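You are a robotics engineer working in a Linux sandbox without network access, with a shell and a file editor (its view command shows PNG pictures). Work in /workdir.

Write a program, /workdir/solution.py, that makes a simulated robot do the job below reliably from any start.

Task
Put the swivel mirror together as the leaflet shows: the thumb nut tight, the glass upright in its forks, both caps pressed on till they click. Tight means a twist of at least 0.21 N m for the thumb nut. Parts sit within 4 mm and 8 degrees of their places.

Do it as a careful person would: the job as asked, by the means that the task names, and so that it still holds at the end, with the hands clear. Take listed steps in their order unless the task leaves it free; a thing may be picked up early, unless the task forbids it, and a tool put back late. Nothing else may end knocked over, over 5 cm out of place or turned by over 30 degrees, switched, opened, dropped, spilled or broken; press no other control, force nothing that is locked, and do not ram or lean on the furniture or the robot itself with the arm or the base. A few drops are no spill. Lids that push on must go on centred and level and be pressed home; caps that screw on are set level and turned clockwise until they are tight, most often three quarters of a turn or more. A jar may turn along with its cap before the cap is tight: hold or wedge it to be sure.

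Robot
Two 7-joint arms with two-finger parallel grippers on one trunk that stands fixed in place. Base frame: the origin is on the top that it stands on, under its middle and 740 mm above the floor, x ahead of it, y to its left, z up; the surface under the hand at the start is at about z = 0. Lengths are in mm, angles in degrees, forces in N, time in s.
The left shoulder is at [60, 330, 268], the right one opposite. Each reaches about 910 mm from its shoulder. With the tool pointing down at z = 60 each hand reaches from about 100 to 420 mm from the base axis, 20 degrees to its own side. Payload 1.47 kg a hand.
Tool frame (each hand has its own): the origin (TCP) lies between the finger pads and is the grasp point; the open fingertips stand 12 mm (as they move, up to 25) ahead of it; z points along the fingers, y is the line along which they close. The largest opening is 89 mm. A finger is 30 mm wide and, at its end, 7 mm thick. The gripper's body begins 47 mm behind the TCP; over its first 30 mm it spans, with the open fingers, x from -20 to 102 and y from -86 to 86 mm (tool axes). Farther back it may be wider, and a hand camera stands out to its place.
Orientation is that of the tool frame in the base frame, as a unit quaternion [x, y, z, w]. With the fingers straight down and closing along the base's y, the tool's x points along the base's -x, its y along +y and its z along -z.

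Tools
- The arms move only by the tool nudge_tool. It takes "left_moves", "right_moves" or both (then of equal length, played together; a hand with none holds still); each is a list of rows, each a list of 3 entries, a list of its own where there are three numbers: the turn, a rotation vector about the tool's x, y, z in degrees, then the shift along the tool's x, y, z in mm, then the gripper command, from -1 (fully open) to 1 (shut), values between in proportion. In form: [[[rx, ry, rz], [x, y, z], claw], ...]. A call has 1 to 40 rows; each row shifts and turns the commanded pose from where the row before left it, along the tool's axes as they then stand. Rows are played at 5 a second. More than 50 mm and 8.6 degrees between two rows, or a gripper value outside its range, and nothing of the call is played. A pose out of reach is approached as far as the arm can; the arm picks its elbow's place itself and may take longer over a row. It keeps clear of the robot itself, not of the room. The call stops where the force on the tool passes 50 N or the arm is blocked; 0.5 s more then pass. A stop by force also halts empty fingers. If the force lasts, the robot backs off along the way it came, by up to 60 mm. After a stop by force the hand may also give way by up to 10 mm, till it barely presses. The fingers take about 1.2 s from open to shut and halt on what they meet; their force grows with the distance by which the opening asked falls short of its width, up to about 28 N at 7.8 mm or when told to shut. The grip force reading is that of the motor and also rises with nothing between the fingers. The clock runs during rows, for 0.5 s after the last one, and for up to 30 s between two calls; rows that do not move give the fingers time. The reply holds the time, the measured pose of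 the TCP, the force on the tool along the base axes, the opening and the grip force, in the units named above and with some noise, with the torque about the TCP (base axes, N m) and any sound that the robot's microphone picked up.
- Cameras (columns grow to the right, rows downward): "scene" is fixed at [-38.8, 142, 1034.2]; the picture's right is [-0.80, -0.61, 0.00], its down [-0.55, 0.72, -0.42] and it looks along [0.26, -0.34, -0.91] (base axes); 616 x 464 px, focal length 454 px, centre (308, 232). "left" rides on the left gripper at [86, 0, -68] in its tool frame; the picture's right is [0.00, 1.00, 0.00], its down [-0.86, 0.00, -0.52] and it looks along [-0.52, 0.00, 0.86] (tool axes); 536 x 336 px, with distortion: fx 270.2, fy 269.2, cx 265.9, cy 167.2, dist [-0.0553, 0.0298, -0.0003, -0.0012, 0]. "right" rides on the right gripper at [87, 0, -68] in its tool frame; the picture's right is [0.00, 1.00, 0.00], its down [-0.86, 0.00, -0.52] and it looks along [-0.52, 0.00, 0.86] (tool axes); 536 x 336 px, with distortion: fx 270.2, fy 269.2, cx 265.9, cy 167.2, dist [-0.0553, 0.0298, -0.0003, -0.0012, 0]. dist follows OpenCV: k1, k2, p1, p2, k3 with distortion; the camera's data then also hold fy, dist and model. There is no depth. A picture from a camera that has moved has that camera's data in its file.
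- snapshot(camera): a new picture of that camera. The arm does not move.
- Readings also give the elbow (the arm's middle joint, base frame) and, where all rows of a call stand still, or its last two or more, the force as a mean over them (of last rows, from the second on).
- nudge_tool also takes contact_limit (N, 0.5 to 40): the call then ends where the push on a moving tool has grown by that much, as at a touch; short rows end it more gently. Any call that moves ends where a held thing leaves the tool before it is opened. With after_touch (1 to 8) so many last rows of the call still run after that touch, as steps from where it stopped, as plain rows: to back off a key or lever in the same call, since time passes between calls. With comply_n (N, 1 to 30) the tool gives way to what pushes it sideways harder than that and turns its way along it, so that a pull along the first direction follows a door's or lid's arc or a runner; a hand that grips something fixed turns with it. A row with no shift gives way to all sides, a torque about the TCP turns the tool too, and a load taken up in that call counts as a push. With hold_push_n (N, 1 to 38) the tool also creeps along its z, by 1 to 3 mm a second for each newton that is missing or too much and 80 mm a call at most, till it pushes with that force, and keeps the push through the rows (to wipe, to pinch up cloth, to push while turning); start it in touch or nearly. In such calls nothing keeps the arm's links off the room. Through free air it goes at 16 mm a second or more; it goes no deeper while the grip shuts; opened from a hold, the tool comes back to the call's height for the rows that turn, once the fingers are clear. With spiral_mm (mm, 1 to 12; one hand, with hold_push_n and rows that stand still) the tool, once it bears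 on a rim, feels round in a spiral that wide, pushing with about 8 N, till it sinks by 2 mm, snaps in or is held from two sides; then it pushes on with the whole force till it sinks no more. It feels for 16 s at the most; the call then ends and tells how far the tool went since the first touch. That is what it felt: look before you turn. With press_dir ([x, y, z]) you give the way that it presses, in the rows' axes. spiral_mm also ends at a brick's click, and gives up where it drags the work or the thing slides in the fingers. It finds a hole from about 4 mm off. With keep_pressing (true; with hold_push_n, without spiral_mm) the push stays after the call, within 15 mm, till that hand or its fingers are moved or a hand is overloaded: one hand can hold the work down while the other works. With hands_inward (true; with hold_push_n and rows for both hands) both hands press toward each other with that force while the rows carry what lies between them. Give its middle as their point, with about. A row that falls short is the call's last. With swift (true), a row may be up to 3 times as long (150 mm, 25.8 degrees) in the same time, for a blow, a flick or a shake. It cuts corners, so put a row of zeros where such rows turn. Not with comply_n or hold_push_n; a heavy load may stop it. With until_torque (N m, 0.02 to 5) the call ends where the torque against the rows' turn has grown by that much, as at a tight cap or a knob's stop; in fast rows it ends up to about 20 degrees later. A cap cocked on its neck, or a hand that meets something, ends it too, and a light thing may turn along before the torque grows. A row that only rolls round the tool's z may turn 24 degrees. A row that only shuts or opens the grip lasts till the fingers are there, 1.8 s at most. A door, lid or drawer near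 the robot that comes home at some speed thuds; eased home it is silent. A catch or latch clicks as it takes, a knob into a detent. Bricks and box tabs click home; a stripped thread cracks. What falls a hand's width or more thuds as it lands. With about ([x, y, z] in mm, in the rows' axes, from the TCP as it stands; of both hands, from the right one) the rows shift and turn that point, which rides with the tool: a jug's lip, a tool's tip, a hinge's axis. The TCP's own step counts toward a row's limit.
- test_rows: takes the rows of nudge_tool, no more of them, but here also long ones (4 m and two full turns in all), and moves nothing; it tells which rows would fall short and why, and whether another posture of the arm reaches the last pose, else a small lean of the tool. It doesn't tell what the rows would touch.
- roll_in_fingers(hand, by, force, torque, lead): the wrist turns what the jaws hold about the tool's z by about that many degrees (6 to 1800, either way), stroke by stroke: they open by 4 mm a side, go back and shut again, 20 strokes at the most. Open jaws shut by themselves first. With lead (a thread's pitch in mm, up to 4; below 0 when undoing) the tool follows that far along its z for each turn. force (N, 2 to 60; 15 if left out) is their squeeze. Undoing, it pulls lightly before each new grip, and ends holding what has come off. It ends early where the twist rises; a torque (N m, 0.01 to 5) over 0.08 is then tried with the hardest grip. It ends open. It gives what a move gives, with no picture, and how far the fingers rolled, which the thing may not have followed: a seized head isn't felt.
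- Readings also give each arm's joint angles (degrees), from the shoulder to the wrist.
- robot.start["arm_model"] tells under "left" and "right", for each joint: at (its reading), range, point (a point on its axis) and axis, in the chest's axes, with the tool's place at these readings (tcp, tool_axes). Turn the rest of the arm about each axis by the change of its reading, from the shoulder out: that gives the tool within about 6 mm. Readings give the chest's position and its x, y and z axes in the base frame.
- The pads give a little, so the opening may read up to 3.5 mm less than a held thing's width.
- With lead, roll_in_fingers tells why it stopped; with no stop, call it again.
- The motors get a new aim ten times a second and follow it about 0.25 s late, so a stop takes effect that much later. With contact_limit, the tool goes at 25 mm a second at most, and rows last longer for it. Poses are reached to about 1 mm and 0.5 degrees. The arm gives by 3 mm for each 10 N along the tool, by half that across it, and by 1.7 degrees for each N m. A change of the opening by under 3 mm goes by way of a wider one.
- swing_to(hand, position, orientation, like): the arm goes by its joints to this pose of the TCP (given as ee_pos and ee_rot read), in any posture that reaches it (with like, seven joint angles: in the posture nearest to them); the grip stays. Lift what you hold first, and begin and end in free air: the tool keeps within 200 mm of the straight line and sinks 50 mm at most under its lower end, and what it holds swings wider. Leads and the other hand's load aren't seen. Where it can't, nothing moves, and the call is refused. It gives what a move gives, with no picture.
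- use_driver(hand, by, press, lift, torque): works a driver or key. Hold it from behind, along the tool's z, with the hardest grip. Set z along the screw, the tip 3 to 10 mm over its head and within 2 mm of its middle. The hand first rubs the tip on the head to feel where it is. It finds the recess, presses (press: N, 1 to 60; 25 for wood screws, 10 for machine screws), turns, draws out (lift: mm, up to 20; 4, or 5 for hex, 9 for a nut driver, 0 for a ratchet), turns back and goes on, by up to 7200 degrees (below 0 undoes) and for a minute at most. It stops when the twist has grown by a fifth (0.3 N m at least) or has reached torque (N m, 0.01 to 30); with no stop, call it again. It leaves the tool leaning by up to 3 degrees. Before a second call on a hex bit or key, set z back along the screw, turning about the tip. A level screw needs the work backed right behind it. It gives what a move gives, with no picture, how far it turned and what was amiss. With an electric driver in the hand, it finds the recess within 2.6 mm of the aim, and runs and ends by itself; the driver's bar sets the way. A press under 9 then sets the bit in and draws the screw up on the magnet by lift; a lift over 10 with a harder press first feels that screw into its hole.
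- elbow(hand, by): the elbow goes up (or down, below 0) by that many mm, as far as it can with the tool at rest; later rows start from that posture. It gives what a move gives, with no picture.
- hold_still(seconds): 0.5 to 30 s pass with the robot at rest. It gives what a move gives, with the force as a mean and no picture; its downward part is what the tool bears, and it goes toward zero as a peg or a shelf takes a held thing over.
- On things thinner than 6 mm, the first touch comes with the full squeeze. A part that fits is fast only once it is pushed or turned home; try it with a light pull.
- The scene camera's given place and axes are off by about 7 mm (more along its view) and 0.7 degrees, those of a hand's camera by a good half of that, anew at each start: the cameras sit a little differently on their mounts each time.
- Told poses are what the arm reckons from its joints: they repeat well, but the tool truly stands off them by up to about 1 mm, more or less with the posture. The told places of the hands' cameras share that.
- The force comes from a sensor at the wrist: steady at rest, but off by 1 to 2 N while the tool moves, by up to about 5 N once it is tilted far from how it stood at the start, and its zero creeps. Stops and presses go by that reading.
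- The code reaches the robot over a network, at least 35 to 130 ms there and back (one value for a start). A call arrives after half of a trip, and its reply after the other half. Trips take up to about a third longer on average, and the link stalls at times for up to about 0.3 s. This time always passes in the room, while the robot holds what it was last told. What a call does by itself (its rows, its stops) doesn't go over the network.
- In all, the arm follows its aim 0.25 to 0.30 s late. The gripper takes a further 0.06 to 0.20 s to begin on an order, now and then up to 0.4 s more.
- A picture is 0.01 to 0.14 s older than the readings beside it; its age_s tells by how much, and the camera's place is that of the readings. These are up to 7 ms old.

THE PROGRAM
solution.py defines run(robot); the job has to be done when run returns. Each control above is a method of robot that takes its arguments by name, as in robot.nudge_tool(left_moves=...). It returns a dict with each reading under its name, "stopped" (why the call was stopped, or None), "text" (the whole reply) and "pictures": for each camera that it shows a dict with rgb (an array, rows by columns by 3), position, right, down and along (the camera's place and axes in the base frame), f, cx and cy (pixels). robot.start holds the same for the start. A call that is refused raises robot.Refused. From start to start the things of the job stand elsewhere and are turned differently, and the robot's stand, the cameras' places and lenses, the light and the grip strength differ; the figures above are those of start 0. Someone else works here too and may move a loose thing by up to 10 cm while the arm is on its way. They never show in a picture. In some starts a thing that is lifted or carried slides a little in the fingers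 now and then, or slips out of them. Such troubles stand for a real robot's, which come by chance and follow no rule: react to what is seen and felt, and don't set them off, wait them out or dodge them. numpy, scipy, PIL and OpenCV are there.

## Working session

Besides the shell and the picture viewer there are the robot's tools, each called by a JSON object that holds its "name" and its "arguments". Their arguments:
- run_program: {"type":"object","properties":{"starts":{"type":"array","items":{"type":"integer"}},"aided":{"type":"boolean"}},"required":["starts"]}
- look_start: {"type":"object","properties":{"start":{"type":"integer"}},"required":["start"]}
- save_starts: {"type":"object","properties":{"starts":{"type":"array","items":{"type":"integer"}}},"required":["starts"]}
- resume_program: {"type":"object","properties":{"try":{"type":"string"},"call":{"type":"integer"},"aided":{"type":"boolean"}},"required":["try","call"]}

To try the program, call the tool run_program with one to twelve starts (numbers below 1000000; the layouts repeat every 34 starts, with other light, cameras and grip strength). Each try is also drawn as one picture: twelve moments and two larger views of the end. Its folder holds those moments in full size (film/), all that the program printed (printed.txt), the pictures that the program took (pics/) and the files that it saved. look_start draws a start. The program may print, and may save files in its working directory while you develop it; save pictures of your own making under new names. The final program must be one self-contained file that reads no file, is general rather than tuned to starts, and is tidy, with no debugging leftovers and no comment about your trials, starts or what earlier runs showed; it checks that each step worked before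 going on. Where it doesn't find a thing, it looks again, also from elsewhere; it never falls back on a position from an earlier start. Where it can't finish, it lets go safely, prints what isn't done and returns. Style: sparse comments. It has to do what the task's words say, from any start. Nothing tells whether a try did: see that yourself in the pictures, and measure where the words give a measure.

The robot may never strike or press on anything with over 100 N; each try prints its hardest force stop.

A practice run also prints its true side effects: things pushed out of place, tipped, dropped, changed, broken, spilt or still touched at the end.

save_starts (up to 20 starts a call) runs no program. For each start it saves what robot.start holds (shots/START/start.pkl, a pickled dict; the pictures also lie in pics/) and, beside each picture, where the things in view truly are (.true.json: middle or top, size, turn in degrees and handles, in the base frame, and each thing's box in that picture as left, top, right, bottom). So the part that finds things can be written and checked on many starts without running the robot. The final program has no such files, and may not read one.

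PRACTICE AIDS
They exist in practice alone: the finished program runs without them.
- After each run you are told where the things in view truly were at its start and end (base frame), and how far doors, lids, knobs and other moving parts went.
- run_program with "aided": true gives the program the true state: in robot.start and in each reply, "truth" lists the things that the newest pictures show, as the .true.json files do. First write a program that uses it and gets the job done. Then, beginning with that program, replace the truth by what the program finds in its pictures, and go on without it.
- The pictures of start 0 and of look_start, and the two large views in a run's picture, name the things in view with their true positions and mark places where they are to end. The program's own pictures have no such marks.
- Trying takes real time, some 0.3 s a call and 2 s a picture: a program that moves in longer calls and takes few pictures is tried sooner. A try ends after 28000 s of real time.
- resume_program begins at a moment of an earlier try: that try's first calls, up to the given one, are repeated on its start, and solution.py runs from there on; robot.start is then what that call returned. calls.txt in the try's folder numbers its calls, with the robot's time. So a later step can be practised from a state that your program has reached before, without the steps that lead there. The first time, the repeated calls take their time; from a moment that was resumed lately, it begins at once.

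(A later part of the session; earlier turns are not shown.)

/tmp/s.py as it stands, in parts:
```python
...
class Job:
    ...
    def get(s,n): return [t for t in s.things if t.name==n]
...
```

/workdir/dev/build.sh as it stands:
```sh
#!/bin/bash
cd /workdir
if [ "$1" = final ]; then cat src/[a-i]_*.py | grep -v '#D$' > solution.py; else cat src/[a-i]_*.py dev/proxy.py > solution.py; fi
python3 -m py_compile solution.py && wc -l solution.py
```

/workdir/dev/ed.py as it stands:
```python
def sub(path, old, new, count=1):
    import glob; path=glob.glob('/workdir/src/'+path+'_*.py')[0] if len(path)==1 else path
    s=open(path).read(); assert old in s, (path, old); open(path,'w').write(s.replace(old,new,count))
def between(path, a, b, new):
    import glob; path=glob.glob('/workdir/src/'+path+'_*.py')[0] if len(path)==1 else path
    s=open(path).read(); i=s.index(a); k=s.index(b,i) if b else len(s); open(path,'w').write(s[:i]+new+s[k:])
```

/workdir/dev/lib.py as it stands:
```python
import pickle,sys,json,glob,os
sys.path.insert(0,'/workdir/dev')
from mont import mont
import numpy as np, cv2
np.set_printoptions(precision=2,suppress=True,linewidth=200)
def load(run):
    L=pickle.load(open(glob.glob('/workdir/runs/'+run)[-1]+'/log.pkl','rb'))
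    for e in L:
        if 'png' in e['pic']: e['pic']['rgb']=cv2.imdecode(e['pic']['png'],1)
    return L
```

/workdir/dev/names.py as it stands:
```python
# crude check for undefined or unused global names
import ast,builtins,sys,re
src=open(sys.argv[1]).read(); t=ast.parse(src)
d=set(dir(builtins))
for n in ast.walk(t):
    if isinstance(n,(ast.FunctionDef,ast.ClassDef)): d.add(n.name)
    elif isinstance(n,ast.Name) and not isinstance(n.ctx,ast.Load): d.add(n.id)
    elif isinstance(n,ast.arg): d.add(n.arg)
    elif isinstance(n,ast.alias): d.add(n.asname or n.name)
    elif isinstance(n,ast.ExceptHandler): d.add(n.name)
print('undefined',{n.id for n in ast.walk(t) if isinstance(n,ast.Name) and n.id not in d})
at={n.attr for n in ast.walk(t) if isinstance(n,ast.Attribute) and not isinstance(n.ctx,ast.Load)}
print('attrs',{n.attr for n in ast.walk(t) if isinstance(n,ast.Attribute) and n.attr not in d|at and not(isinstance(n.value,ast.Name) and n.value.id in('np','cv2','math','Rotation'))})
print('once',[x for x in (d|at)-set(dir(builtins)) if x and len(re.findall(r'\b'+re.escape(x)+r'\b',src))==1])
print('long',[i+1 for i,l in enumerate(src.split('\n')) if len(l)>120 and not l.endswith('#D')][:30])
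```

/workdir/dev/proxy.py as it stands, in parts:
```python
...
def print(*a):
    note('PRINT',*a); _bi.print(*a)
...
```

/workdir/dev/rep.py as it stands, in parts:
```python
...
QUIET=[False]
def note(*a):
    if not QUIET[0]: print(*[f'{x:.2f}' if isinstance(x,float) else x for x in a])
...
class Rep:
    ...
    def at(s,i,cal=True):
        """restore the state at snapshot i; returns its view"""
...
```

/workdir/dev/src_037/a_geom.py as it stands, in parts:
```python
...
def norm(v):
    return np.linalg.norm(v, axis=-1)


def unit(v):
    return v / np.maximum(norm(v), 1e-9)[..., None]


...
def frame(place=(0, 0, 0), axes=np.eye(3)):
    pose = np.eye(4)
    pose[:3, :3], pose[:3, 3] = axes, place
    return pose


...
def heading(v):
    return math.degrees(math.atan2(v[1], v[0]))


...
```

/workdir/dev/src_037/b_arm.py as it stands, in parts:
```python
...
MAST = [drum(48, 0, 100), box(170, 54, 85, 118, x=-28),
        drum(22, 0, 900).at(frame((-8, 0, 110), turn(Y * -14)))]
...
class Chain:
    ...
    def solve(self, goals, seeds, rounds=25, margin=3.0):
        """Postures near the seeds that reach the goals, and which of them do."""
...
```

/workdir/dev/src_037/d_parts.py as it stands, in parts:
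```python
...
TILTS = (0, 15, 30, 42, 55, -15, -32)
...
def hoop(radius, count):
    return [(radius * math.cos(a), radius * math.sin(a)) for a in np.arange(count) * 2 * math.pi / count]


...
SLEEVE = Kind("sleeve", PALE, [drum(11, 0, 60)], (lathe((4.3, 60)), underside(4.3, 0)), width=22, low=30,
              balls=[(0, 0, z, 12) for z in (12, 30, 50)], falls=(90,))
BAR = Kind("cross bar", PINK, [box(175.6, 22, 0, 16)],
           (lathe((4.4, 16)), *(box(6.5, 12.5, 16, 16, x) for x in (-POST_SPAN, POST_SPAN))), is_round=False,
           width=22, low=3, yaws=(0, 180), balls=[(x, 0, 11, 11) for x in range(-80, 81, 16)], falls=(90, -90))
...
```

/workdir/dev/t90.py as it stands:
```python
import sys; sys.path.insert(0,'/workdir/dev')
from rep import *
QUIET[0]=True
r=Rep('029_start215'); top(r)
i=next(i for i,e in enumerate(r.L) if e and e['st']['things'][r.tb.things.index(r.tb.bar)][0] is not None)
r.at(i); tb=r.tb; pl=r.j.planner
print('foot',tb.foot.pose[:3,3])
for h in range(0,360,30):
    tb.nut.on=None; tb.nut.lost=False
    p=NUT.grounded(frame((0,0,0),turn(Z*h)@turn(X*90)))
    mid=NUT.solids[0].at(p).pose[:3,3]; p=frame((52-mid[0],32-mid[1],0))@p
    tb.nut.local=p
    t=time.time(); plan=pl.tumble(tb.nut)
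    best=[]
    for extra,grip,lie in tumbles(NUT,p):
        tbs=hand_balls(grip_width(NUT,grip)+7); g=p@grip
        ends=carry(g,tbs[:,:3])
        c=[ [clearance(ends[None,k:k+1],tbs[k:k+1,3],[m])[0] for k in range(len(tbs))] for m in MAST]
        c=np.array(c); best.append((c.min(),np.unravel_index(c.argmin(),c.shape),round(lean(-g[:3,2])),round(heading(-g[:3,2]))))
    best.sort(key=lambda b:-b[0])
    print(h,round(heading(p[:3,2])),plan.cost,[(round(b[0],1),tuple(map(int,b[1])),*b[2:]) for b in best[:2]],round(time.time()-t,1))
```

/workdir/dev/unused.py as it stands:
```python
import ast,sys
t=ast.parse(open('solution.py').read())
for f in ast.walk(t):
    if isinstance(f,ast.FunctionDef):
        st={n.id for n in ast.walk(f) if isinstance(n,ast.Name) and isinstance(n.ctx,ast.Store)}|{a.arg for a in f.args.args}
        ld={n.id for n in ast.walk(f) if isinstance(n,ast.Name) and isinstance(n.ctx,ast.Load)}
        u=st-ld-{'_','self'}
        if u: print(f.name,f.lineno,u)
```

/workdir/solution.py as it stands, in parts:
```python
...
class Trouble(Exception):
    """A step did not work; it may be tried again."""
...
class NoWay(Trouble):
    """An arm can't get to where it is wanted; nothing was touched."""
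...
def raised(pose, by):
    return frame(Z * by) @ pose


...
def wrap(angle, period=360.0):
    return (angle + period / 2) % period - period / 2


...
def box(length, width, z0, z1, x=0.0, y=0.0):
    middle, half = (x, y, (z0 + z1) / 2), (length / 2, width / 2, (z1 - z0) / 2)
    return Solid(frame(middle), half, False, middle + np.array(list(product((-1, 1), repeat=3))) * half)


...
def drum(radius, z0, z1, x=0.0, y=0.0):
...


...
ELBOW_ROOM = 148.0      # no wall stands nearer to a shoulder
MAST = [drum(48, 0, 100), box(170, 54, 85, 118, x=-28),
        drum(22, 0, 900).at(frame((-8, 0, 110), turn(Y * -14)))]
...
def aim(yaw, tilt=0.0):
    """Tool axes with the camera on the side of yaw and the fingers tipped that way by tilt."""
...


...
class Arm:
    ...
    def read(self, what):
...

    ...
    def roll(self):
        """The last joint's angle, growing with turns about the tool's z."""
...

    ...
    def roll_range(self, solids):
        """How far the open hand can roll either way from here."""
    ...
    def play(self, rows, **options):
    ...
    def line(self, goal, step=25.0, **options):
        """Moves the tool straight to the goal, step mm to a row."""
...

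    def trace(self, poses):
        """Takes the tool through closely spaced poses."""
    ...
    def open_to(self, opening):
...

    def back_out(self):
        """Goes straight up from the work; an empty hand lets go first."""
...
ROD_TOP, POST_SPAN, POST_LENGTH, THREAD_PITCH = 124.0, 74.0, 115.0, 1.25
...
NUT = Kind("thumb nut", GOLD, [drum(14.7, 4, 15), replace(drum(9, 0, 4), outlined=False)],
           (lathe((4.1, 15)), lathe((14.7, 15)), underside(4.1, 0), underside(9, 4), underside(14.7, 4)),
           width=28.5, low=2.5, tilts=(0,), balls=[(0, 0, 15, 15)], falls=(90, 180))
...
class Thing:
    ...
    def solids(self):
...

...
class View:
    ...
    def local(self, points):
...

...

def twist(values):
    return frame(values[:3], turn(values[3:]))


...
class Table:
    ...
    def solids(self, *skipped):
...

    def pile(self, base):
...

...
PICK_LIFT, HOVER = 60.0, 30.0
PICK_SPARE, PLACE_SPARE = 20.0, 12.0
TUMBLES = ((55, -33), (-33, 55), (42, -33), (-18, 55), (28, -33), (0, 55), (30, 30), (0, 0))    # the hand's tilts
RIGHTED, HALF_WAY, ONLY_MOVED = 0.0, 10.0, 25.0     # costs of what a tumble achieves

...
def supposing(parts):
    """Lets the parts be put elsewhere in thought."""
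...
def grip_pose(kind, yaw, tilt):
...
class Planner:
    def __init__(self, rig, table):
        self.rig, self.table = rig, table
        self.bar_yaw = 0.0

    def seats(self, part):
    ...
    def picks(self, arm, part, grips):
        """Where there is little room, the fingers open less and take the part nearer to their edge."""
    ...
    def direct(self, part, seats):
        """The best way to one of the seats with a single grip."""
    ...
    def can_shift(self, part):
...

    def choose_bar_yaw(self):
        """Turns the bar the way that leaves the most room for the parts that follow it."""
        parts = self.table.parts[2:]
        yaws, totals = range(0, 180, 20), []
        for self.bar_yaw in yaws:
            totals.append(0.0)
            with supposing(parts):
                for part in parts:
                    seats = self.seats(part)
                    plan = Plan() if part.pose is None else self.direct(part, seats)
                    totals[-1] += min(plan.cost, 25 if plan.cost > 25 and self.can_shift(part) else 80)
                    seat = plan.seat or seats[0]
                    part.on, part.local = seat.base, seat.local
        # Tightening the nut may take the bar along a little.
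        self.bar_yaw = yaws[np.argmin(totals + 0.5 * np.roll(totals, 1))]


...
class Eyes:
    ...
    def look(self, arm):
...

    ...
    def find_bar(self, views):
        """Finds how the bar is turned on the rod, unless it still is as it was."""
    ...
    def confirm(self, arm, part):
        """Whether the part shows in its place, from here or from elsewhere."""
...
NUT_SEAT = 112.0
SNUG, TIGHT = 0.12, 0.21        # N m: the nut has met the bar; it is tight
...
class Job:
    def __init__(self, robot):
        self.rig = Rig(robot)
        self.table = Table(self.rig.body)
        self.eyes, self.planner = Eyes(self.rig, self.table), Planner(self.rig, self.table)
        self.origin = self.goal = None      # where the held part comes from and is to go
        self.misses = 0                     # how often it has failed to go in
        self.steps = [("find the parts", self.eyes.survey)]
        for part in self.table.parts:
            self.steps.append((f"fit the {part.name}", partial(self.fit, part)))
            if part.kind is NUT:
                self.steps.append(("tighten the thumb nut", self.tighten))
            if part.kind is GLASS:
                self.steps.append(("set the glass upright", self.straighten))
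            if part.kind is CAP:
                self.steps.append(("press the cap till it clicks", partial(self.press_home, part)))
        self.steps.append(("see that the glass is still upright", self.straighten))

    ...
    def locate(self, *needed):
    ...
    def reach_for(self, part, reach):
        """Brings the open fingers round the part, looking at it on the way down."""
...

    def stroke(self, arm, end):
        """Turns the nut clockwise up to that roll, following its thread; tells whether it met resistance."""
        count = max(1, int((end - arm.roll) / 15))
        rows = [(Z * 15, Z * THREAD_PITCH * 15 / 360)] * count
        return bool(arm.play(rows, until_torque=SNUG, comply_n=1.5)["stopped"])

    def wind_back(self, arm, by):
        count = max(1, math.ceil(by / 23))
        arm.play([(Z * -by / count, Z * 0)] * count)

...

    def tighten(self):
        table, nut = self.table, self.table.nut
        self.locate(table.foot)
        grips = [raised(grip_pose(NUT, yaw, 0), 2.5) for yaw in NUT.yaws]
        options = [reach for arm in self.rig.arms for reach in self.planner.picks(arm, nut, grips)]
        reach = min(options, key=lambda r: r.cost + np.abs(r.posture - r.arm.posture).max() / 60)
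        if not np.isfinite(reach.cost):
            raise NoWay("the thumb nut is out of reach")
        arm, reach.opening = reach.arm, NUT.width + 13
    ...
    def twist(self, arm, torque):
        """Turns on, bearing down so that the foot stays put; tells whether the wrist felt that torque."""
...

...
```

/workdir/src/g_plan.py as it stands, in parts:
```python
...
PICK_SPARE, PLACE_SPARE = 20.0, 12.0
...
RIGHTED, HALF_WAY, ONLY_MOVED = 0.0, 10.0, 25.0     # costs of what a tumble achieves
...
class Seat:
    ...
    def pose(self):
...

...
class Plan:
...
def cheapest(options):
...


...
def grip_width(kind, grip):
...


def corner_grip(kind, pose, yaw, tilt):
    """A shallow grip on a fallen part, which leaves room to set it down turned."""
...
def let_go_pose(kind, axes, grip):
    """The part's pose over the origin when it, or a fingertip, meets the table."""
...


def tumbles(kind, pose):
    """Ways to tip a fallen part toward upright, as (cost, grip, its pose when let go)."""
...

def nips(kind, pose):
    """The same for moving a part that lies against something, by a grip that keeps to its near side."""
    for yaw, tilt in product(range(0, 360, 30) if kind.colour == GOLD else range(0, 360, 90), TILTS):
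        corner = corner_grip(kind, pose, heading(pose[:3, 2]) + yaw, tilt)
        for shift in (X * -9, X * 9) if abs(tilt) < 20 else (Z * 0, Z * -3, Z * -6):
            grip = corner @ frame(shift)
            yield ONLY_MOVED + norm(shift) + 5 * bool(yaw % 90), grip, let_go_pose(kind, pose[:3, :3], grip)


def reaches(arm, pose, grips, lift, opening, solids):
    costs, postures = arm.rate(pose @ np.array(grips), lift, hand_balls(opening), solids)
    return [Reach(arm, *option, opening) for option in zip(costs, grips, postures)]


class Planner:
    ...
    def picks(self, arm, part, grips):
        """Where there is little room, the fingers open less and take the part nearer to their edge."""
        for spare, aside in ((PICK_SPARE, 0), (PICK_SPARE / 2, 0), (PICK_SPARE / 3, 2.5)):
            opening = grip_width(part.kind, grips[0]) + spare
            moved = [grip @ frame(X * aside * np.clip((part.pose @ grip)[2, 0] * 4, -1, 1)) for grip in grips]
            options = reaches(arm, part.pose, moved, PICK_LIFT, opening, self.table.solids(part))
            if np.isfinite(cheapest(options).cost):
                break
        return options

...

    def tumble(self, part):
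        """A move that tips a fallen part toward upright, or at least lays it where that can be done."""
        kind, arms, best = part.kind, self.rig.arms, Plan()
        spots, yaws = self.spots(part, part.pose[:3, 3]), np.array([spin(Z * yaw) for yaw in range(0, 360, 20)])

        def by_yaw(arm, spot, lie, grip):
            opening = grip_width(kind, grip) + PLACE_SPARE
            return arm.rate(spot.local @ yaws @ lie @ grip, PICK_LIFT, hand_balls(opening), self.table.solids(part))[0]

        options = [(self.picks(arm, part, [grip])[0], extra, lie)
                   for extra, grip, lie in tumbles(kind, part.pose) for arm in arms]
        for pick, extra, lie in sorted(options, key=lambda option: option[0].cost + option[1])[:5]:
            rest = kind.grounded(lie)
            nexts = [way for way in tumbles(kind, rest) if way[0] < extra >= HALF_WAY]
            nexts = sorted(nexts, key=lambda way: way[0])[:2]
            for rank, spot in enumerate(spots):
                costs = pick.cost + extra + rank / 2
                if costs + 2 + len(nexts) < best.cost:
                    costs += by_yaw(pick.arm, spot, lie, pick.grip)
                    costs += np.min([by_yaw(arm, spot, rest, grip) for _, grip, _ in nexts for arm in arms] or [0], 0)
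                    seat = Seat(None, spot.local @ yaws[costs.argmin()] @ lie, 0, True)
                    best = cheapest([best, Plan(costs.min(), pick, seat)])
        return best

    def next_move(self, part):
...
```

```bash
cd /workdir; cat > /tmp/e2.py <<'E'
import sys; sys.path.insert(0,'/workdir/dev')
from ed import *
between('g','def nips(kind, pose):','def reaches(arm',
'''def nips(kind, pose):
    """The same for only moving a part that lies against something, gripped by its near side."""
    for yaw, tilt in product({BAR: (90, 270), SLEEVE: range(0, 360, 90)}.get(kind, range(0, 360, 30)), TILTS):
        corner = corner_grip(kind, pose, heading(pose[:3, 2]) + yaw, tilt)
        for shift in (X * -9, X * 9) if abs(tilt) < 20 else (Z * 0, Z * -3, Z * -6):
            grip = corner @ frame(shift)
            yield ONLY_MOVED + norm(shift) + 5 * bool(yaw % 90), grip, let_go_pose(kind, pose[:3, :3], grip)


''')
sub('g','''        for spare, aside in ((PICK_SPARE, 0), (PICK_SPARE / 2, 0), (PICK_SPARE / 3, 2.5)):
            opening = grip_width(part.kind, grips[0]) + spare
''','''        skew = abs(grips[0][2, 1]) * norm(grips[0][:2, 1])
        for spare, aside in ((PICK_SPARE, 0), (PICK_SPARE / 2, 0), (PICK_SPARE / 3, 2.5)):
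            opening = grip_width(part.kind, grips[0]) + skew * part.kind.width + spare
''')
sub('g','''    def tumble(self, part):
        """A move that tips a fallen part toward upright, or at least lays it where that can be done."""''',
'''    def tumble(self, part, ways=tumbles):
        """A move that tips a fallen part toward upright, or at least lays it where that can be done."""''')
sub('g','for extra, grip, lie in tumbles(kind, part.pose) for arm in arms]','for extra, grip, lie in ways(kind, part.pose) for arm in arms]')
sub('g','nexts = [way for way in tumbles(kind, rest) if way[0] < extra >= HALF_WAY]','nexts = [way for way in tumbles(kind, rest) if way[0] < min(extra, ONLY_MOVED) >= HALF_WAY]')
sub('g','''                    best = cheapest([best, Plan(costs.min(), pick, seat)])
        return best
''','''                    best = cheapest([best, Plan(costs.min(), pick, seat)])
        return self.tumble(part, nips) if best.pick is None and ways is tumbles else best
''')
E
python3 /tmp/e2.py; time (OMP_NUM_THREADS=1 python3 dev/t91.py 0 & OMP_NUM_THREADS=1 python3 dev/t91.py 1; wait); OMP_NUM_THREADS=1 python3 dev/t90.py | cut -c1-30
```

```text
{'cap': '5/5', 'cap in dish': '2/20', 'column': '8/8', 'cross bar': '6/6', 'foot': '8/8', 'glass holder': '15/16', 'leaflet': '12/15', 'mast': '0/1', 'post holder': '13/13'} 5.2 49.5
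{'cap': '1/1', 'cap in dish': '3/20', 'column': '7/10', 'cross bar': '6/6', 'foot': '14/18', 'glass holder': '5/5', 'leaflet': '19/20', 'mast': '0/3', 'post holder': '9/9'} 5.5 46.5
foot [337.04  -1.43   0.07]
0 -90 inf [(np.float64(-6.6), 
30 -60 inf [(np.float64(-0.9),
60 -30 inf [(np.float64(-6.0),
90 0 58.48449353053318 [(np.fl
120 30 inf [(np.float64(4.3), 
150 60 58.682278752696575 [(np
180 90 inf [(np.float64(-6.6),
210 120 inf [(np.float64(-0.9)
240 150 inf [(np.float64(-6.0)
270 180 59.53782093075405 [(np
300 -150 inf [(np.float64(-1.2
330 -120 58.37361222928131 [(n
real	8m33.305s
user	16m16.661s
sys	0m2.458s
```

```bash
cd /workdir; cat runs/037_start283/pics/219_right.json; cat > dev/t92.py <<'E'
import sys,json; sys.path.insert(0,'/workdir/dev')
from rep import *
ims=[]
for n in ('219_right','229_left','234_right','148_right'):
    c=json.load(open(f'runs/037_start283/pics/{n}.json')); im=cv2.imread(f'runs/037_start283/pics/{n}.png')
    Rm=np.array([c['right'],c['down'],c['along']]); K=np.array([[c['f'],0,c['cx']],[0,c['fy'],c['cy']],[0,0,1]])
    pr=lambda P: cv2.projectPoints((np.array(P,float)-c['position'])@Rm.T,np.zeros(3),np.zeros(3),K,np.array(c['dist']))[0][:,0]
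    sc=4; im=cv2.resize(im,None,fx=sc,fy=sc,interpolation=cv2.INTER_CUBIC); im=np.clip(im*1.6,0,255).astype(np.uint8)
    for P,col in (([(x,y,0) for x,y in hoop(45,60)],(0,255,0)),([(x,y,35) for x,y in hoop(45,60)],(0,255,255)),(MAST[1].corners,(0,0,255)),([(52,32,14)],(255,0,0))):
        for u in pr(P): cv2.circle(im,tuple(((u+.5)*sc).round().astype(int)),2,col,-1)
    m=(pr([(20,10,30)])[0]*sc).astype(int); m=np.clip(m,(400,300),np.array(im.shape[1::-1])-(400,300)); ims.append(im[m[1]-300:m[1]+300,m[0]-400:m[0]+400])
cv2.imwrite('view/m.png',np.vstack([np.hstack(ims[:2]),np.hstack(ims[2:])]))
E
python3 dev/t92.py
```

```text
{"position": [55.4, 150.0, 306.3], "right": [1.0, 0.0019, -0.0034], "down": [0.0034, -0.8578, 0.5141], "along": [-0.0019, -0.5141, -0.8578], "f": 270.2, "cx": 265.9, "cy": 167.2, "fy": 269.2, "dist": [-0.0553, 0.0298, -0.0003, -0.0012, 0], "model": "radial", "age_s": 0.078}
```

View /workdir/view/m.png

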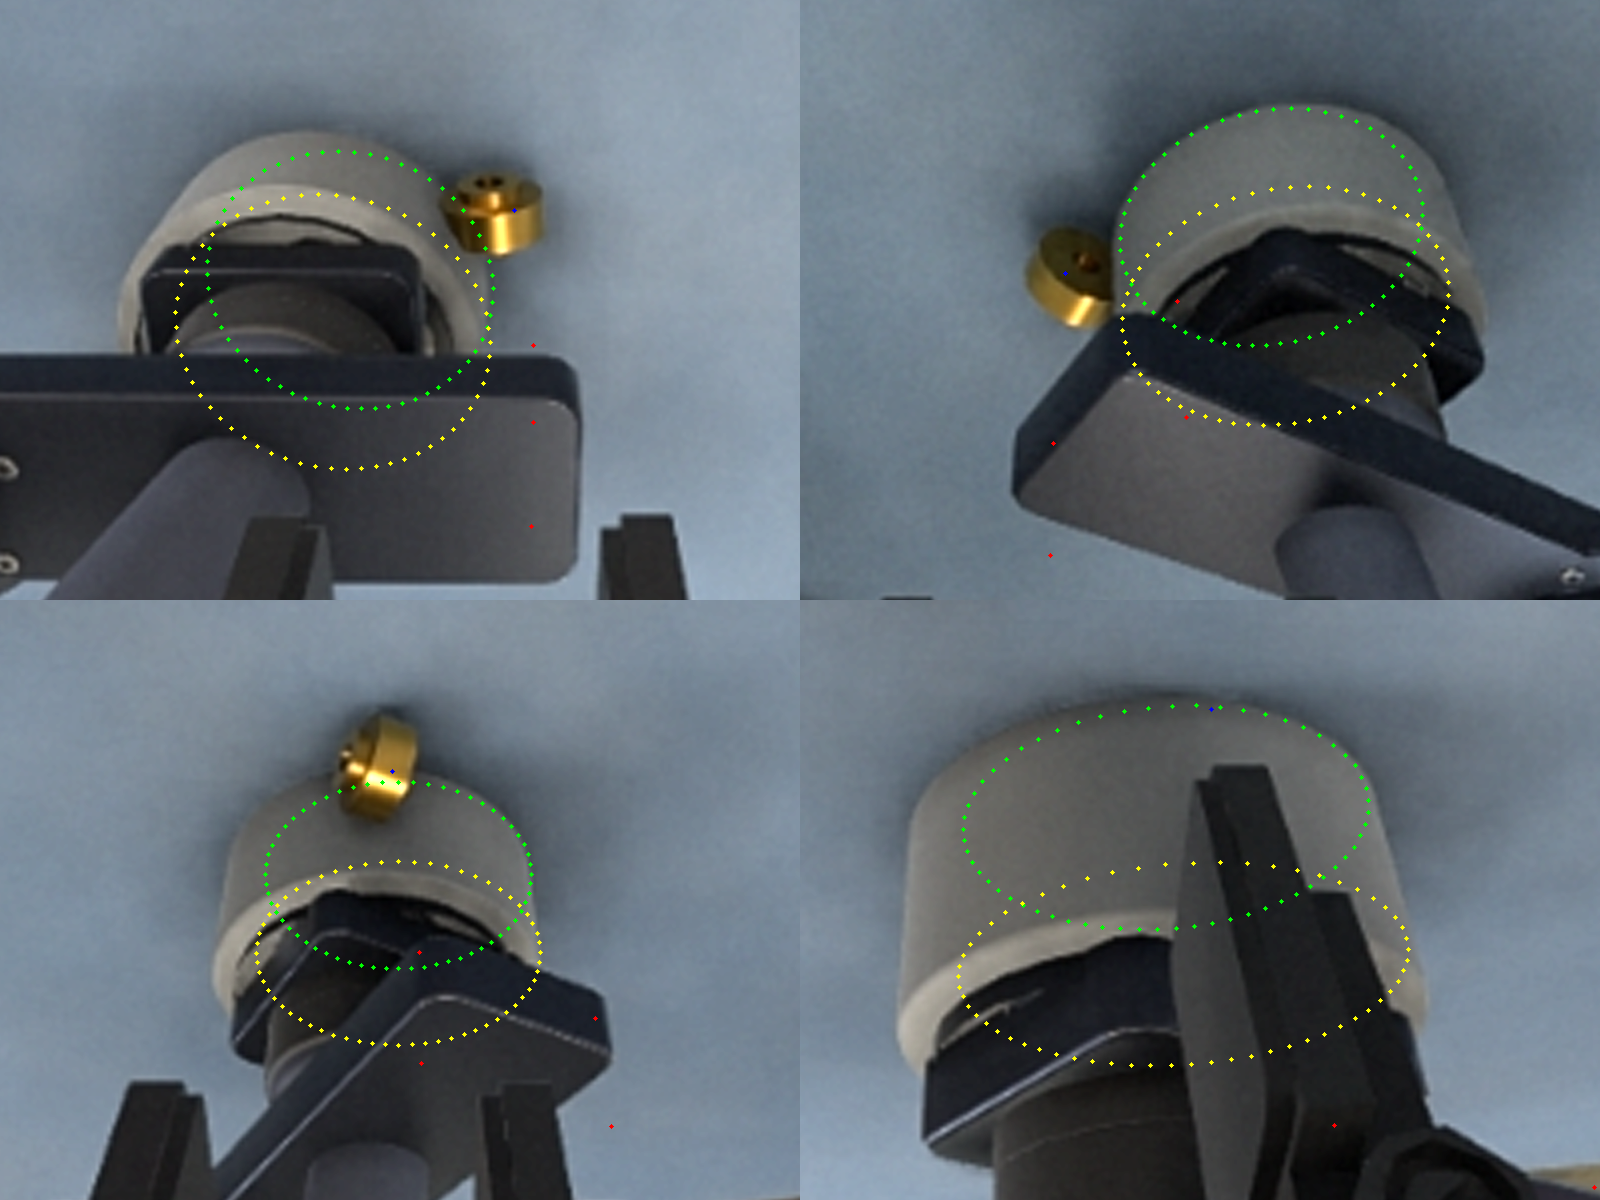

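```bash
cd /workdir; cat > dev/t93.py <<'E'
import sys,json; sys.path.insert(0,'/workdir/dev')
from rep import *
def ray(n,uv):
    c=json.load(open(f'runs/037_start283/pics/{n}.json'))
    Rm=np.array([c['right'],c['down'],c['along']]); K=np.array([[c['f'],0,c['cx']],[0,c['fy'],c['cy']],[0,0,1]]); D=np.array(c['dist'])
    pr=lambda P: cv2.projectPoints((np.array(P,float)-c['position'])@Rm.T,np.zeros(3),np.zeros(3),K,D)[0][:,0]
    m=(pr([(20,10,30)])[0]*4).astype(int); m=np.clip(m,(400,300),np.array((536*4,336*4))-(400,300))
    p=(np.array(uv)%(800,600)+m-(400,300))/4-.5
    x=cv2.undistortPoints(p.reshape(1,1,2),K,D)[0,0]; return np.array(c['position']),unit(np.r_[x,1]@Rm)
def tri(*obs):
    A=0;b=0;L=[ray(*o) for o in obs]
    for o,d in L: P=np.eye(3)-np.outer(d,d); A=A+P; b=b+P@o
    x=np.linalg.solve(A,b); return x,[round(norm(np.cross(x-o,d)),1) for o,d in L]
print(tri(('219_right',(582,398)),('229_left',(1005,500)),('234_right',(620,1055))))
print(tri(('219_right',(578,586)),('229_left',(1122,368)),('234_right',(438,972))))
for n,uvs in (('219_right',[(310,131),(200,178),(420,170)]),('229_left',[(1290,102),(1130,190),(1430,175)]),('148_right',[(1180,692),(960,762),(1350,750)])):
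    for uv in uvs:
        o,d=ray(n,uv); print(n,(o-d*o[2]/d[2]).round(1))
E
python3 dev/t93.py
```

```text
(array([ 76.45,  10.95, 115.76]), [np.float64(19.5), np.float64(3.8), np.float64(20.3)])
(array([61.57, -3.6 , 98.67]), [np.float64(24.7), np.float64(9.1), np.float64(27.3)])
219_right [-7.7 51.   0. ]
219_right [-42.1  36.6   0. ]
219_right [23.9 39.1  0. ]
229_left [ 23.9 -40.3   0. ]
229_left [45.6  6.   0. ]
229_left [-25.3 -42.    0. ]
148_right [40.5 27.7  0. ]
148_right [-1.2 52.1  0. ]
148_right [ 44.5 -13.6   0. ]
```

```bash
cd /workdir; sed -i 's/(620,1055)/(@@)/; s/(438,972)/(620,1055)/; s/(@@)/(438,972)/' dev/t93.py; python3 dev/t93.py | head -2
```

```text
(array([ 68.63,  28.05, 104.6 ]), [np.float64(3.2), np.float64(1.4), np.float64(3.6)])
(array([ 68.74, -23.9 , 107.75]), [np.float64(2.7), np.float64(0.5), np.float64(2.5)])
```

```bash
cd /workdir; grep -h "bar yaws" runs/024_start153/trace.txt runs/036_*/trace.txt | cut -c1-120; cat > /tmp/e3.py <<'E'
import sys; sys.path.insert(0,'/workdir/dev')
from ed import *
sub('b','MAST = [drum(48, 0, 100), box(170, 54, 85, 118, x=-28),','MAST = [drum(50, 0, 100, x=-3), box(182, 54, 85, 110, x=-22),')
sub('g','PICK_SPARE, PLACE_SPARE = 20.0, 12.0\n','PICK_SPARE, PLACE_SPARE = 20.0, 12.0\nBAR_YAWS = range(0, 180, 20)\n')
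sub('g','''        self.bar_yaw = 0.0
''','''        self.bar_yaw, self.bar_costs = 0.0, np.zeros(len(BAR_YAWS))
''')
between('g','        parts = self.table.parts[2:]\n',None,
'''        parts, totals = self.table.parts[2:], []
        for self.bar_yaw in BAR_YAWS:
            totals.append(0.0)
            with supposing(parts):
                for part in parts:
                    seats = self.seats(part)
                    plan = Plan() if part.pose is None else self.direct(part, seats)
                    totals[-1] += min(plan.cost, 25 if plan.cost > 25 and self.can_shift(part) else 80)
                    seat = plan.seat or seats[0]
                    part.on, part.local = seat.base, seat.local
        note('bar yaws', np.array(totals))  #D
        # Tightening the nut may take the bar along a little.
        self.bar_yaw, self.bar_costs = BAR_YAWS[np.argmin(totals + 0.5 * np.roll(totals, 1))], totals

    def bar_turn(self):
        """How far the fitted bar has to go clockwise to leave the room that was planned."""
        yaw = heading(self.table.bar.pose[:3, 0])
        now, planned = np.interp((yaw, self.bar_yaw), BAR_YAWS, self.bar_costs, period=180)
        note('bar turn', yaw, self.bar_yaw, now, planned)  #D
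        return (yaw - self.bar_yaw) % 180 if now > planned + 8 and abs(wrap(yaw - self.bar_yaw, 180)) > 12 else 0


''')
sub('i','''                self.steps.append(("tighten the thumb nut", self.tighten))
''','''                self.steps.append(("tighten the thumb nut", self.tighten))
                self.steps.append(("have the bar's ends in reach", self.turn_stand))
''')
between('i','    def stroke(self, arm, end):','    def wind_back',
'''    def stroke(self, arm, end, press=0.0):
        """Turns the nut clockwise up to that roll, press mm ahead of its thread; tells whether it met resistance."""
        count = max(1, int((end - arm.roll) / 15))
        rows = [(Z * 15, Z * (THREAD_PITCH * 15 / 360 + press * (row == 0))) for row in range(count)]
        return bool(arm.play(rows, until_torque=SNUG, comply_n=1.5)["stopped"])

''')
between('i','    def tighten(self):','    def twist(',
'''    def straddle_nut(self):
        """Brings the open fingers round the nut and winds them back; gives the reach and the range of their roll."""
        table, nut = self.table, self.table.nut
        self.locate(table.foot)
        grips = [raised(grip_pose(NUT, yaw, 0), 2.5) for yaw in NUT.yaws]
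        options = [reach for arm in self.rig.arms for reach in self.planner.picks(arm, nut, grips)]
        reach = min(options, key=lambda r: r.cost + np.abs(r.posture - r.arm.posture).max() / 60)
        if not np.isfinite(reach.cost):
            raise NoWay("the thumb nut is out of reach")
        arm, reach.opening = reach.arm, NUT.width + 13
        self.reach_for(nut, reach)
        low, high = arm.roll_range(table.solids(*table.pile(table.foot)))
        self.wind_back(arm, arm.roll - low)
        return reach, low, high

    def leave_nut(self, arm):
        foot = self.table.foot
        if norm((arm.pose - foot.pose)[:2, 3]) > 6:
            foot.pose = frame((*arm.pose[:2, 3], 0), foot.pose[:3, :3])
        arm.back_out()
        self.eyes.find_bar([self.eyes.look(arm)])
        if not self.eyes.confirm(arm, self.table.nut):
            raise Trouble("the thumb nut doesn't show down on the bar")

    def tighten(self):
        reach, low, high = self.straddle_nut()
        arm, nut = reach.arm, self.table.nut
        snug, margin = False, 0.14
        while nut.local[2, 3] > NUT_SEAT - 4:
            idle, start = arm.read("wrist_torque")[2], heading(arm.pose[:3, 0])
            self.grip(nut, reach)
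            # On a slippery table the foot goes round before any resistance is felt.
            if snug or nut.local[2, 3] < NUT_SEAT - THREAD_PITCH:
                if self.twist(arm, idle + TIGHT + margin):
                    break
                # A weak grip slips round the nut before the whole margin is reached.
                margin = max(margin - 0.04, 0.06)
            snug = self.stroke(arm, high, press=1.0)
            turned = (start - heading(arm.pose[:3, 0]) + 10) % 360 - 10
            nut.local = raised(nut.local, -THREAD_PITCH * turned / 360)
            note('  stroke', turned, snug, nut.local[2, 3])  #D
            centre = arm.pose[:2, 3]
            arm.open_to(reach.opening)
            # The nut has eight flats.
            flats = (arm.roll - low + 5) // 45
            self.wind_back(arm, 45 * (min(flats, 1) if snug else flats))
            arm.line(frame((*centre, (nut.pose @ reach.grip)[2, 3]), aim(heading(arm.aimed[:3, 0]))))
        else:
            raise Trouble("the thumb nut doesn't get tight")
        note('  nut ends at', nut.local[2, 3])  #D
        nut.local = frame(Z * NUT_SEAT)
        self.leave_nut(arm)

    def turn_stand(self):
        """If the foot has gone round with the nut, it is turned on clockwise, which keeps the nut tight."""
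        for _ in range(3):
            angle = self.planner.bar_turn()
            if angle:
                reach, low, high = self.straddle_nut()
                self.grip(self.table.nut, reach)
                reach.arm.play([(Z * min(angle, high - low) / 24, Z * 0)] * 24, until_torque=2 * TIGHT)
                self.leave_nut(reach.arm)

''')
E
python3 /tmp/e3.py; dev/build.sh final; python3 dev/names.py solution.py; python3 dev/unused.py; ls dev | tr '\n' ' '; grep -l "inject\|_drop" dev/*.py
cat > dev/t94.py <<'E'
import sys; sys.path.insert(0,'/workdir/dev')
from rep import *
QUIET[0]=True; seen=set(); NEW=list(MAST); OLD=[drum(48, 0, 100), box(170, 54, 85, 118, x=-28),MAST[2]]
for d in sorted(glob.glob('runs/02[4-9]_*')):
    k=int(d.split('start')[1])%34
    if k in seen: continue
    seen.add(k)
    near=[l for l in open(d+'/trace.txt').read().split('DONE')[0].split('\n') if l.startswith('found') and norm(np.array(re.search(r'\[(.*)\]',l)[1].split(),float))<230]
    if not near: continue
    r=Rep(d[5:]); r.at(9); pl=r.j.planner; o=[]
    for p in r.tb.parts+[r.tb.foot]:
        if p.pose is None or norm(p.pose[:2,3])>230: continue
        if p is r.tb.foot: o.append(('foot',p.pose[:2,3].round())); continue
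        c=[]
        for M in OLD,NEW:
            MAST[:]=M; c.append([round(min(cheapest(pl.picks(a,p,[grip_pose(p.kind,y,t) for y in p.kind.yaws for t in T])).cost for a in r.rig.arms),1) for T in (p.kind.tilts,TILTS)])
        o.append((p.name,p.pose[:2,3].round(),np.array(c).ravel()))
    print(k,*o,flush=True)
E
OMP_NUM_THREADS=1 timeout 150 python3 dev/t94.py
```

```text
bar yaws [31.87 42.54 53.23 32.74 27.79 26.46 26.98 26.47 27.97]
bar yaws [47.65 47.46 47.38 47.82 57.24 58.21 55.75 49.11 47.73]
bar yaws [67.5  67.5  67.58 67.58 68.33 67.83 68.49 68.72 68.68]
bar yaws [29.91 27.38 26.73 26.74 26.74 26.68 26.61 26.72 29.48]
bar yaws [32.49 33.68 34.96 33.71 33.95 33.97 32.51 32.56 32.53]
bar yaws [75.7  76.39 75.91 75.62 75.86 75.56 75.31 75.24 75.2 ]
bar yaws [28.74 26.35 25.72 25.63 25.65 26.59 28.78 27.54 29.15]
bar yaws [57.08 58.79 60.07 60.18 56.86 57.29 57.38 57.19 57.28]
bar yaws [57.3  59.01 60.28 60.39 57.09 57.54 57.62 57.4  57.49]
bar yaws [58.13 59.91 61.04 61.11 57.46 57.84 57.88 57.73 57.94]
bar yaws [30.43 28.44 27.93 27.82 28.4  28.59 29.   29.11 30.84]
bar yaws [30.58 28.59 28.09 27.97 28.56 28.75 29.15 29.26 30.99]
bar yaws [26.45 26.32 26.07 26.48 25.98 26.1  26.31 26.55 26.59]
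bar yaws [52.53 47.27 46.39 46.43 46.35 46.21 47.23 52.74 64.31]
2213 solution.py
undefined set()
attrs {'as_matrix', 'reduce', 'eigh', 'Refused', 'svd', 'join', 'insert', 'add', 'tolist', 'transpose', 'as_quat', 'as_rotvec', 'T', 'astype', 'search', 'mean', 'pop', 'fromkeys', 'argmax', 'reshape', 'setter', 'argmin', 'get', 'append', 'snapshot'}
once []
long []
aid1.py aid2.py aid3.py aid4.py ba.py base0.py build.sh col.py drop.py ed.py final_032.py final_037.py fing.py gl.py glass.py inject.py ins.py lay.py lib.py logm.py mkstate.py mont.py mounts.pkl names.py off.py ov.py pm.py proxy.py rep.py show.py solution_016.py src_016 src_037 starts.py starts.txt t1.py t10.py t11.py t12.py t13.py t14.py t15.py t16.py t17.py t18.py t19.py t2.py t20.py t21.py t22.py t23.py t24.py t25.py t26.py t27.py t28.py t29.py t3.py t30.py t31.py t32.py t33.py t34.py t35.py t36.py t37.py t38.py t39.py t4.py t40.py t41.py t42.py t43.py t5.py t50.py t51.py t52.py t53.py t54.py t55.py t6.py t7.py t8.py t9.py t90.py t91.py t92.py t93.py tr.sh tru.py tumble.py tw.py unused.py 11 ('thumb nut', array([71., 87.]), array([21.4,  1.8,  inf,  1.7]))
12 ('dish', array([ 92., 153.]), array([1.5, 1.1, 1.5, 1.1]))
15 ('foot', array([ 163., -129.]))
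18 ('sleeve', array([167.,  35.]), array([1., 1., 1., 1.]))
19 ('post', array([219., -32.]), array([1., 1., 1., 1.])) ('post', array([221.,  32.]), array([1., 1., 1., 1.]))
20 ('post', array([171.,  70.]), array([1., 1., 1., 1.])) ('post', array([139., 125.]), array([1., 1., 1., 1.]))
23 ('dish', array([181.,  16.]), array([1.7, 1. , 1.7, 1. ])) ('sleeve', array([153., -81.]), array([1., 1., 1., 1.]))
0 ('sleeve', array([ 76., -94.]), array([1.4, 1.4, 1.4, 1.4]))
1 ('thumb nut', array([103.,  44.]), array([inf, 1.5, inf, 1.5]))
4 ('dish', array([206., -86.]), array([1.2, 1. , 1.2, 1. ])) ('thumb nut', array([ 8., 93.]), array([inf, 5.1, inf, 7.3]))
25 ('thumb nut', array([138.,  -7.]), array([2.4, 1.3, 3.8, 1.4]))
26 ('cross bar', array([131., 168.]), array([1.3, 1.3, 1.3, 1.3]))
27 ('post', array([171.,  65.]), array([1., 1., 1., 1.])) ('post', array([121.,  25.]), array([1.1, 1.1, 1.1, 1.1])) ('glass', array([117., -84.]), array([1.1, 1.1, 1.1, 1.1])) ('cap', array([ 95., 152.]), array([2.6, 1.8, 2.8, 1.8]))
28 ('sleeve', array([155.,  -9.]), array([1., 1., 1., 1.]))
29 ('thumb nut', array([  70., -152.]), array([11.6,  1.4, 11.6,  1.4]))
31 ('dish', array([ 114., -137.]), array([1.5, 1. , 1.5, 1. ]))
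32 ('thumb nut', array([187., 112.]), array([1.6, 1.3, 1.6, 1.3]))
33 ('thumb nut', array([117., 101.]), array([1.6, 1.4, 1.6, 1.4]))
2 ('cap', array([ 114., -172.]), array([2.5, 1.3, 2.5, 1.3]))
3 ('sleeve', array([186., -16.]), array([1., 1., 1., 1.]))
5 ('post', array([174.,  16.]), array([1., 1., 1., 1.])) ('post', array([203.,  73.]), array([1., 1., 1., 1.]))
8 ('foot', array([191., -98.]))
10 ('cross bar', array([145.,  89.]), array([1.5, 1.5, 1.5, 1.5])) ('thumb nut', array([193., -58.]), array([1.6, 1.3, 1.6, 1.3]))
```

```bash
cd /workdir; cat dev/inject.py; echo ------; cat dev/drop.py | head -50; echo -----; head -40 dev/tumble.py
```

```text
_fs=Eyes.follow_slide; _ERR=[-8,7]
def _follow(self,arm,view):
    _fs(self,arm,view)
    if arm.load.kind is CAP and _ERR and _tb.extract_stack()[-2].name=='measure_seat':
        a=_ERR.pop(0); at=frame(arm.load_pose[:3,3]); arm.load_pose=at@spin(Y*a)@inv(at)@arm.load_pose; note('INJECTED',a)
Eyes.follow_slide=_follow
------

def run(robot):
    job=Job(robot); tb,eyes,pl,rig=job.table,job.eyes,job.planner,job.rig
    rg=np.random.default_rng(int(abs(robot.start['left_ee_pos'][1])*10))
    eyes.survey()
    N={'foot':'mirror foot','dish':'trinket dish','sleeve':'stem sleeve','post':'fork post','glass':'round mirror','cap':'post cap'}
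    def viewpoints(target):
        eye=eyes.cameras[rig.arms[0]].mount
        return [frame(target,aim(yaw,tilt))@frame(-carry(eye,(0,-0.15*far,far))) for yaw,tilt,far in product(range(0,360,30),(0,25,50),(250,300))]
    built=rg.random()<0.6
    if built:
        for p in tb.dish,tb.sleeve: job.persist(partial(job.fit,p))
    known=[]
    for part in [tb.nut,tb.caps[0],tb.bar,tb.caps[1]]+([] if built else [tb.sleeve,tb.dish])+[tb.posts[0]]:
        try:
            for a in rig.arms: a.back_out()
            seats=[Seat(tb.foot,frame(Z*110),14)]
            plan=pl.direct(part,seats)
            near=plan.pick is not None and rg.random()<0.5
            if plan.pick is None: plan=pl.direct(part,pl.spots(part,part.pose[:3,3])[:2] or seats)
            if plan.pick is None: continue
            arm=plan.pick.arm; job.pick(part,plan.pick)
            if near:
                reach=pl.delivery(arm,seats[0]); arm.travel(reach.posture,tb.solids())
                a=rg.uniform(0,6.3); d=rg.uniform(20,70)+(40 if part is tb.dish else 0)
                arm.line(frame((d*math.cos(a),d*math.sin(a),0))@arm.aimed)
            else:
                arm.rise(rg.uniform(1,90)); arm.line(arm.aimed@spin([rg.uniform(-15,15),rg.uniform(-15,15),0]))
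            at=(arm.pose@arm.load_pose)[:3,3]; arm.load=None; arm.open_to(part.kind.width+6); rig.settle(4); arm.open_to(89)
            o=robot.snapshot(camera=arm.name); keep(eyes,arm,arm.pose[:3,:3])
            others=[t.pose[:3,3] for t in tb.parts if t.kind is part.kind and t.pose is not None]+[k for n,k in known if n is part.kind]
            tr=[t for t in o['truth'] if t['name']==N.get(part.name,part.name) and all(norm((np.array(t['centre'])-k)[:2])>8 for k in others)]
            note('DROP',part.name,'near' if near else 'free',at,[(t['centre'],t['yaw'],t.get('tilt')) for t in tr])
            if not tr: continue
            c=np.array(tr[0]['centre'],float); known.append((part.kind,c))
            if c[2]<0: continue
            views=[]; pts=c+np.array([(x,y,22) for x,y in hoop(15,8)])
            for _ in range(3): views+=eyes.peer(rig.arms,viewpoints(c),pts,np.ones(8),views)
            note('VIEWS',part.name,len(_LOG)-len(views)+1,len(_LOG))
        except Trouble as e:
            print(e)
            for a in rig.arms:
                if a.load: a.load=None; a.open_to(80)
            for t in tb.things:
                if t.lost: t.pose=None
-----

def run(robot):
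    job=Job(robot); tb,eyes,pl,rig=job.table,job.eyes,job.planner,job.rig
    rg=np.random.default_rng(int(abs(robot.start['left_ee_pos'][1])*10))
    eyes.survey()
    N={'foot':'mirror foot','dish':'trinket dish','sleeve':'stem sleeve','post':'fork post','glass':'round mirror','cap':'post cap'}
    def truth(part):
        T=[t for t in _LOG[-1]['truth'] if t['name']==N.get(part.name,part.name)]
        t=min(T,key=lambda t:norm(np.array(t['centre'])-part.pose[:3,3])) if T else {}
        note('SEEN',part.name,carry(part.pose,Z*part.kind.height/2),lean(part.pose[:3,2]),'true',t.get('centre'),t.get('tilt'))
    def move(part):
        plan=pl.tumble(part)
        if plan.pick is None: raise Trouble('no plan')
        note('TUMBLE',part.name,plan.pick.arm.name,plan.cost,'tilt',math.degrees(math.asin((part.pose@plan.pick.grip)[2,0])),'to',plan.seat.pose[:3,3],lean(plan.seat.pose[:3,2]))
        job.pick(part,plan.pick); job.deliver(plan.pick.arm,[plan.seat])
    def upset(part):
        global tumbles
        if part.kind in (NUT,CAP):
            real=tumbles; F=frame(Z*part.kind.solids[0].pose[2,3]*2,turn(X*180))
            def fake(kind,pose):
                for c,g,l in real(kind,pose@F): yield c,F@g,l@F
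            tumbles=fake
            try:
                for k in range(3 if part.kind is NUT else 1+(rg.random()<0.4)):
                    if lean(part.pose[:3,2])>150: break
                    move(part); job.locate(part); truth(part)
            finally: tumbles=real
            return
        for k in range(3):
            plan=pl.direct(part,pl.spots(part,np.array([330.,0,0]))[:2])
            if plan.pick is None: return
            arm=plan.pick.arm; job.pick(part,plan.pick)
            for ang,h in ((80,30),(80,50),(70,50)) if part.kind is BAR else ((35,0),):
                seat=Seat(None,plan.seat.local@raised(part.kind.grounded(spin(X*ang)),h),0)
                G=[spin(seat.pose[2,:3]*y)@spin(Z*z)@inv(arm.load_pose) for y in range(0,360,30) for z in ((0,180) if part.kind is BAR else range(0,360,45))]
                reach=cheapest(pl.places(arm,part,seat,G))
                if np.isfinite(reach.cost): break
            arm.travel(reach.posture,tb.solids()); top=arm.aimed; arm.line(seat.pose@reach.grip,5); arm.load=None; arm.open_to(50); arm.line(arm.aimed@frame(Z*-30)); arm.rise(40); part.lose(seat.pose[:3,3])
            job.locate(part); truth(part)
            if lean(part.pose[:3,2])>45: return
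```

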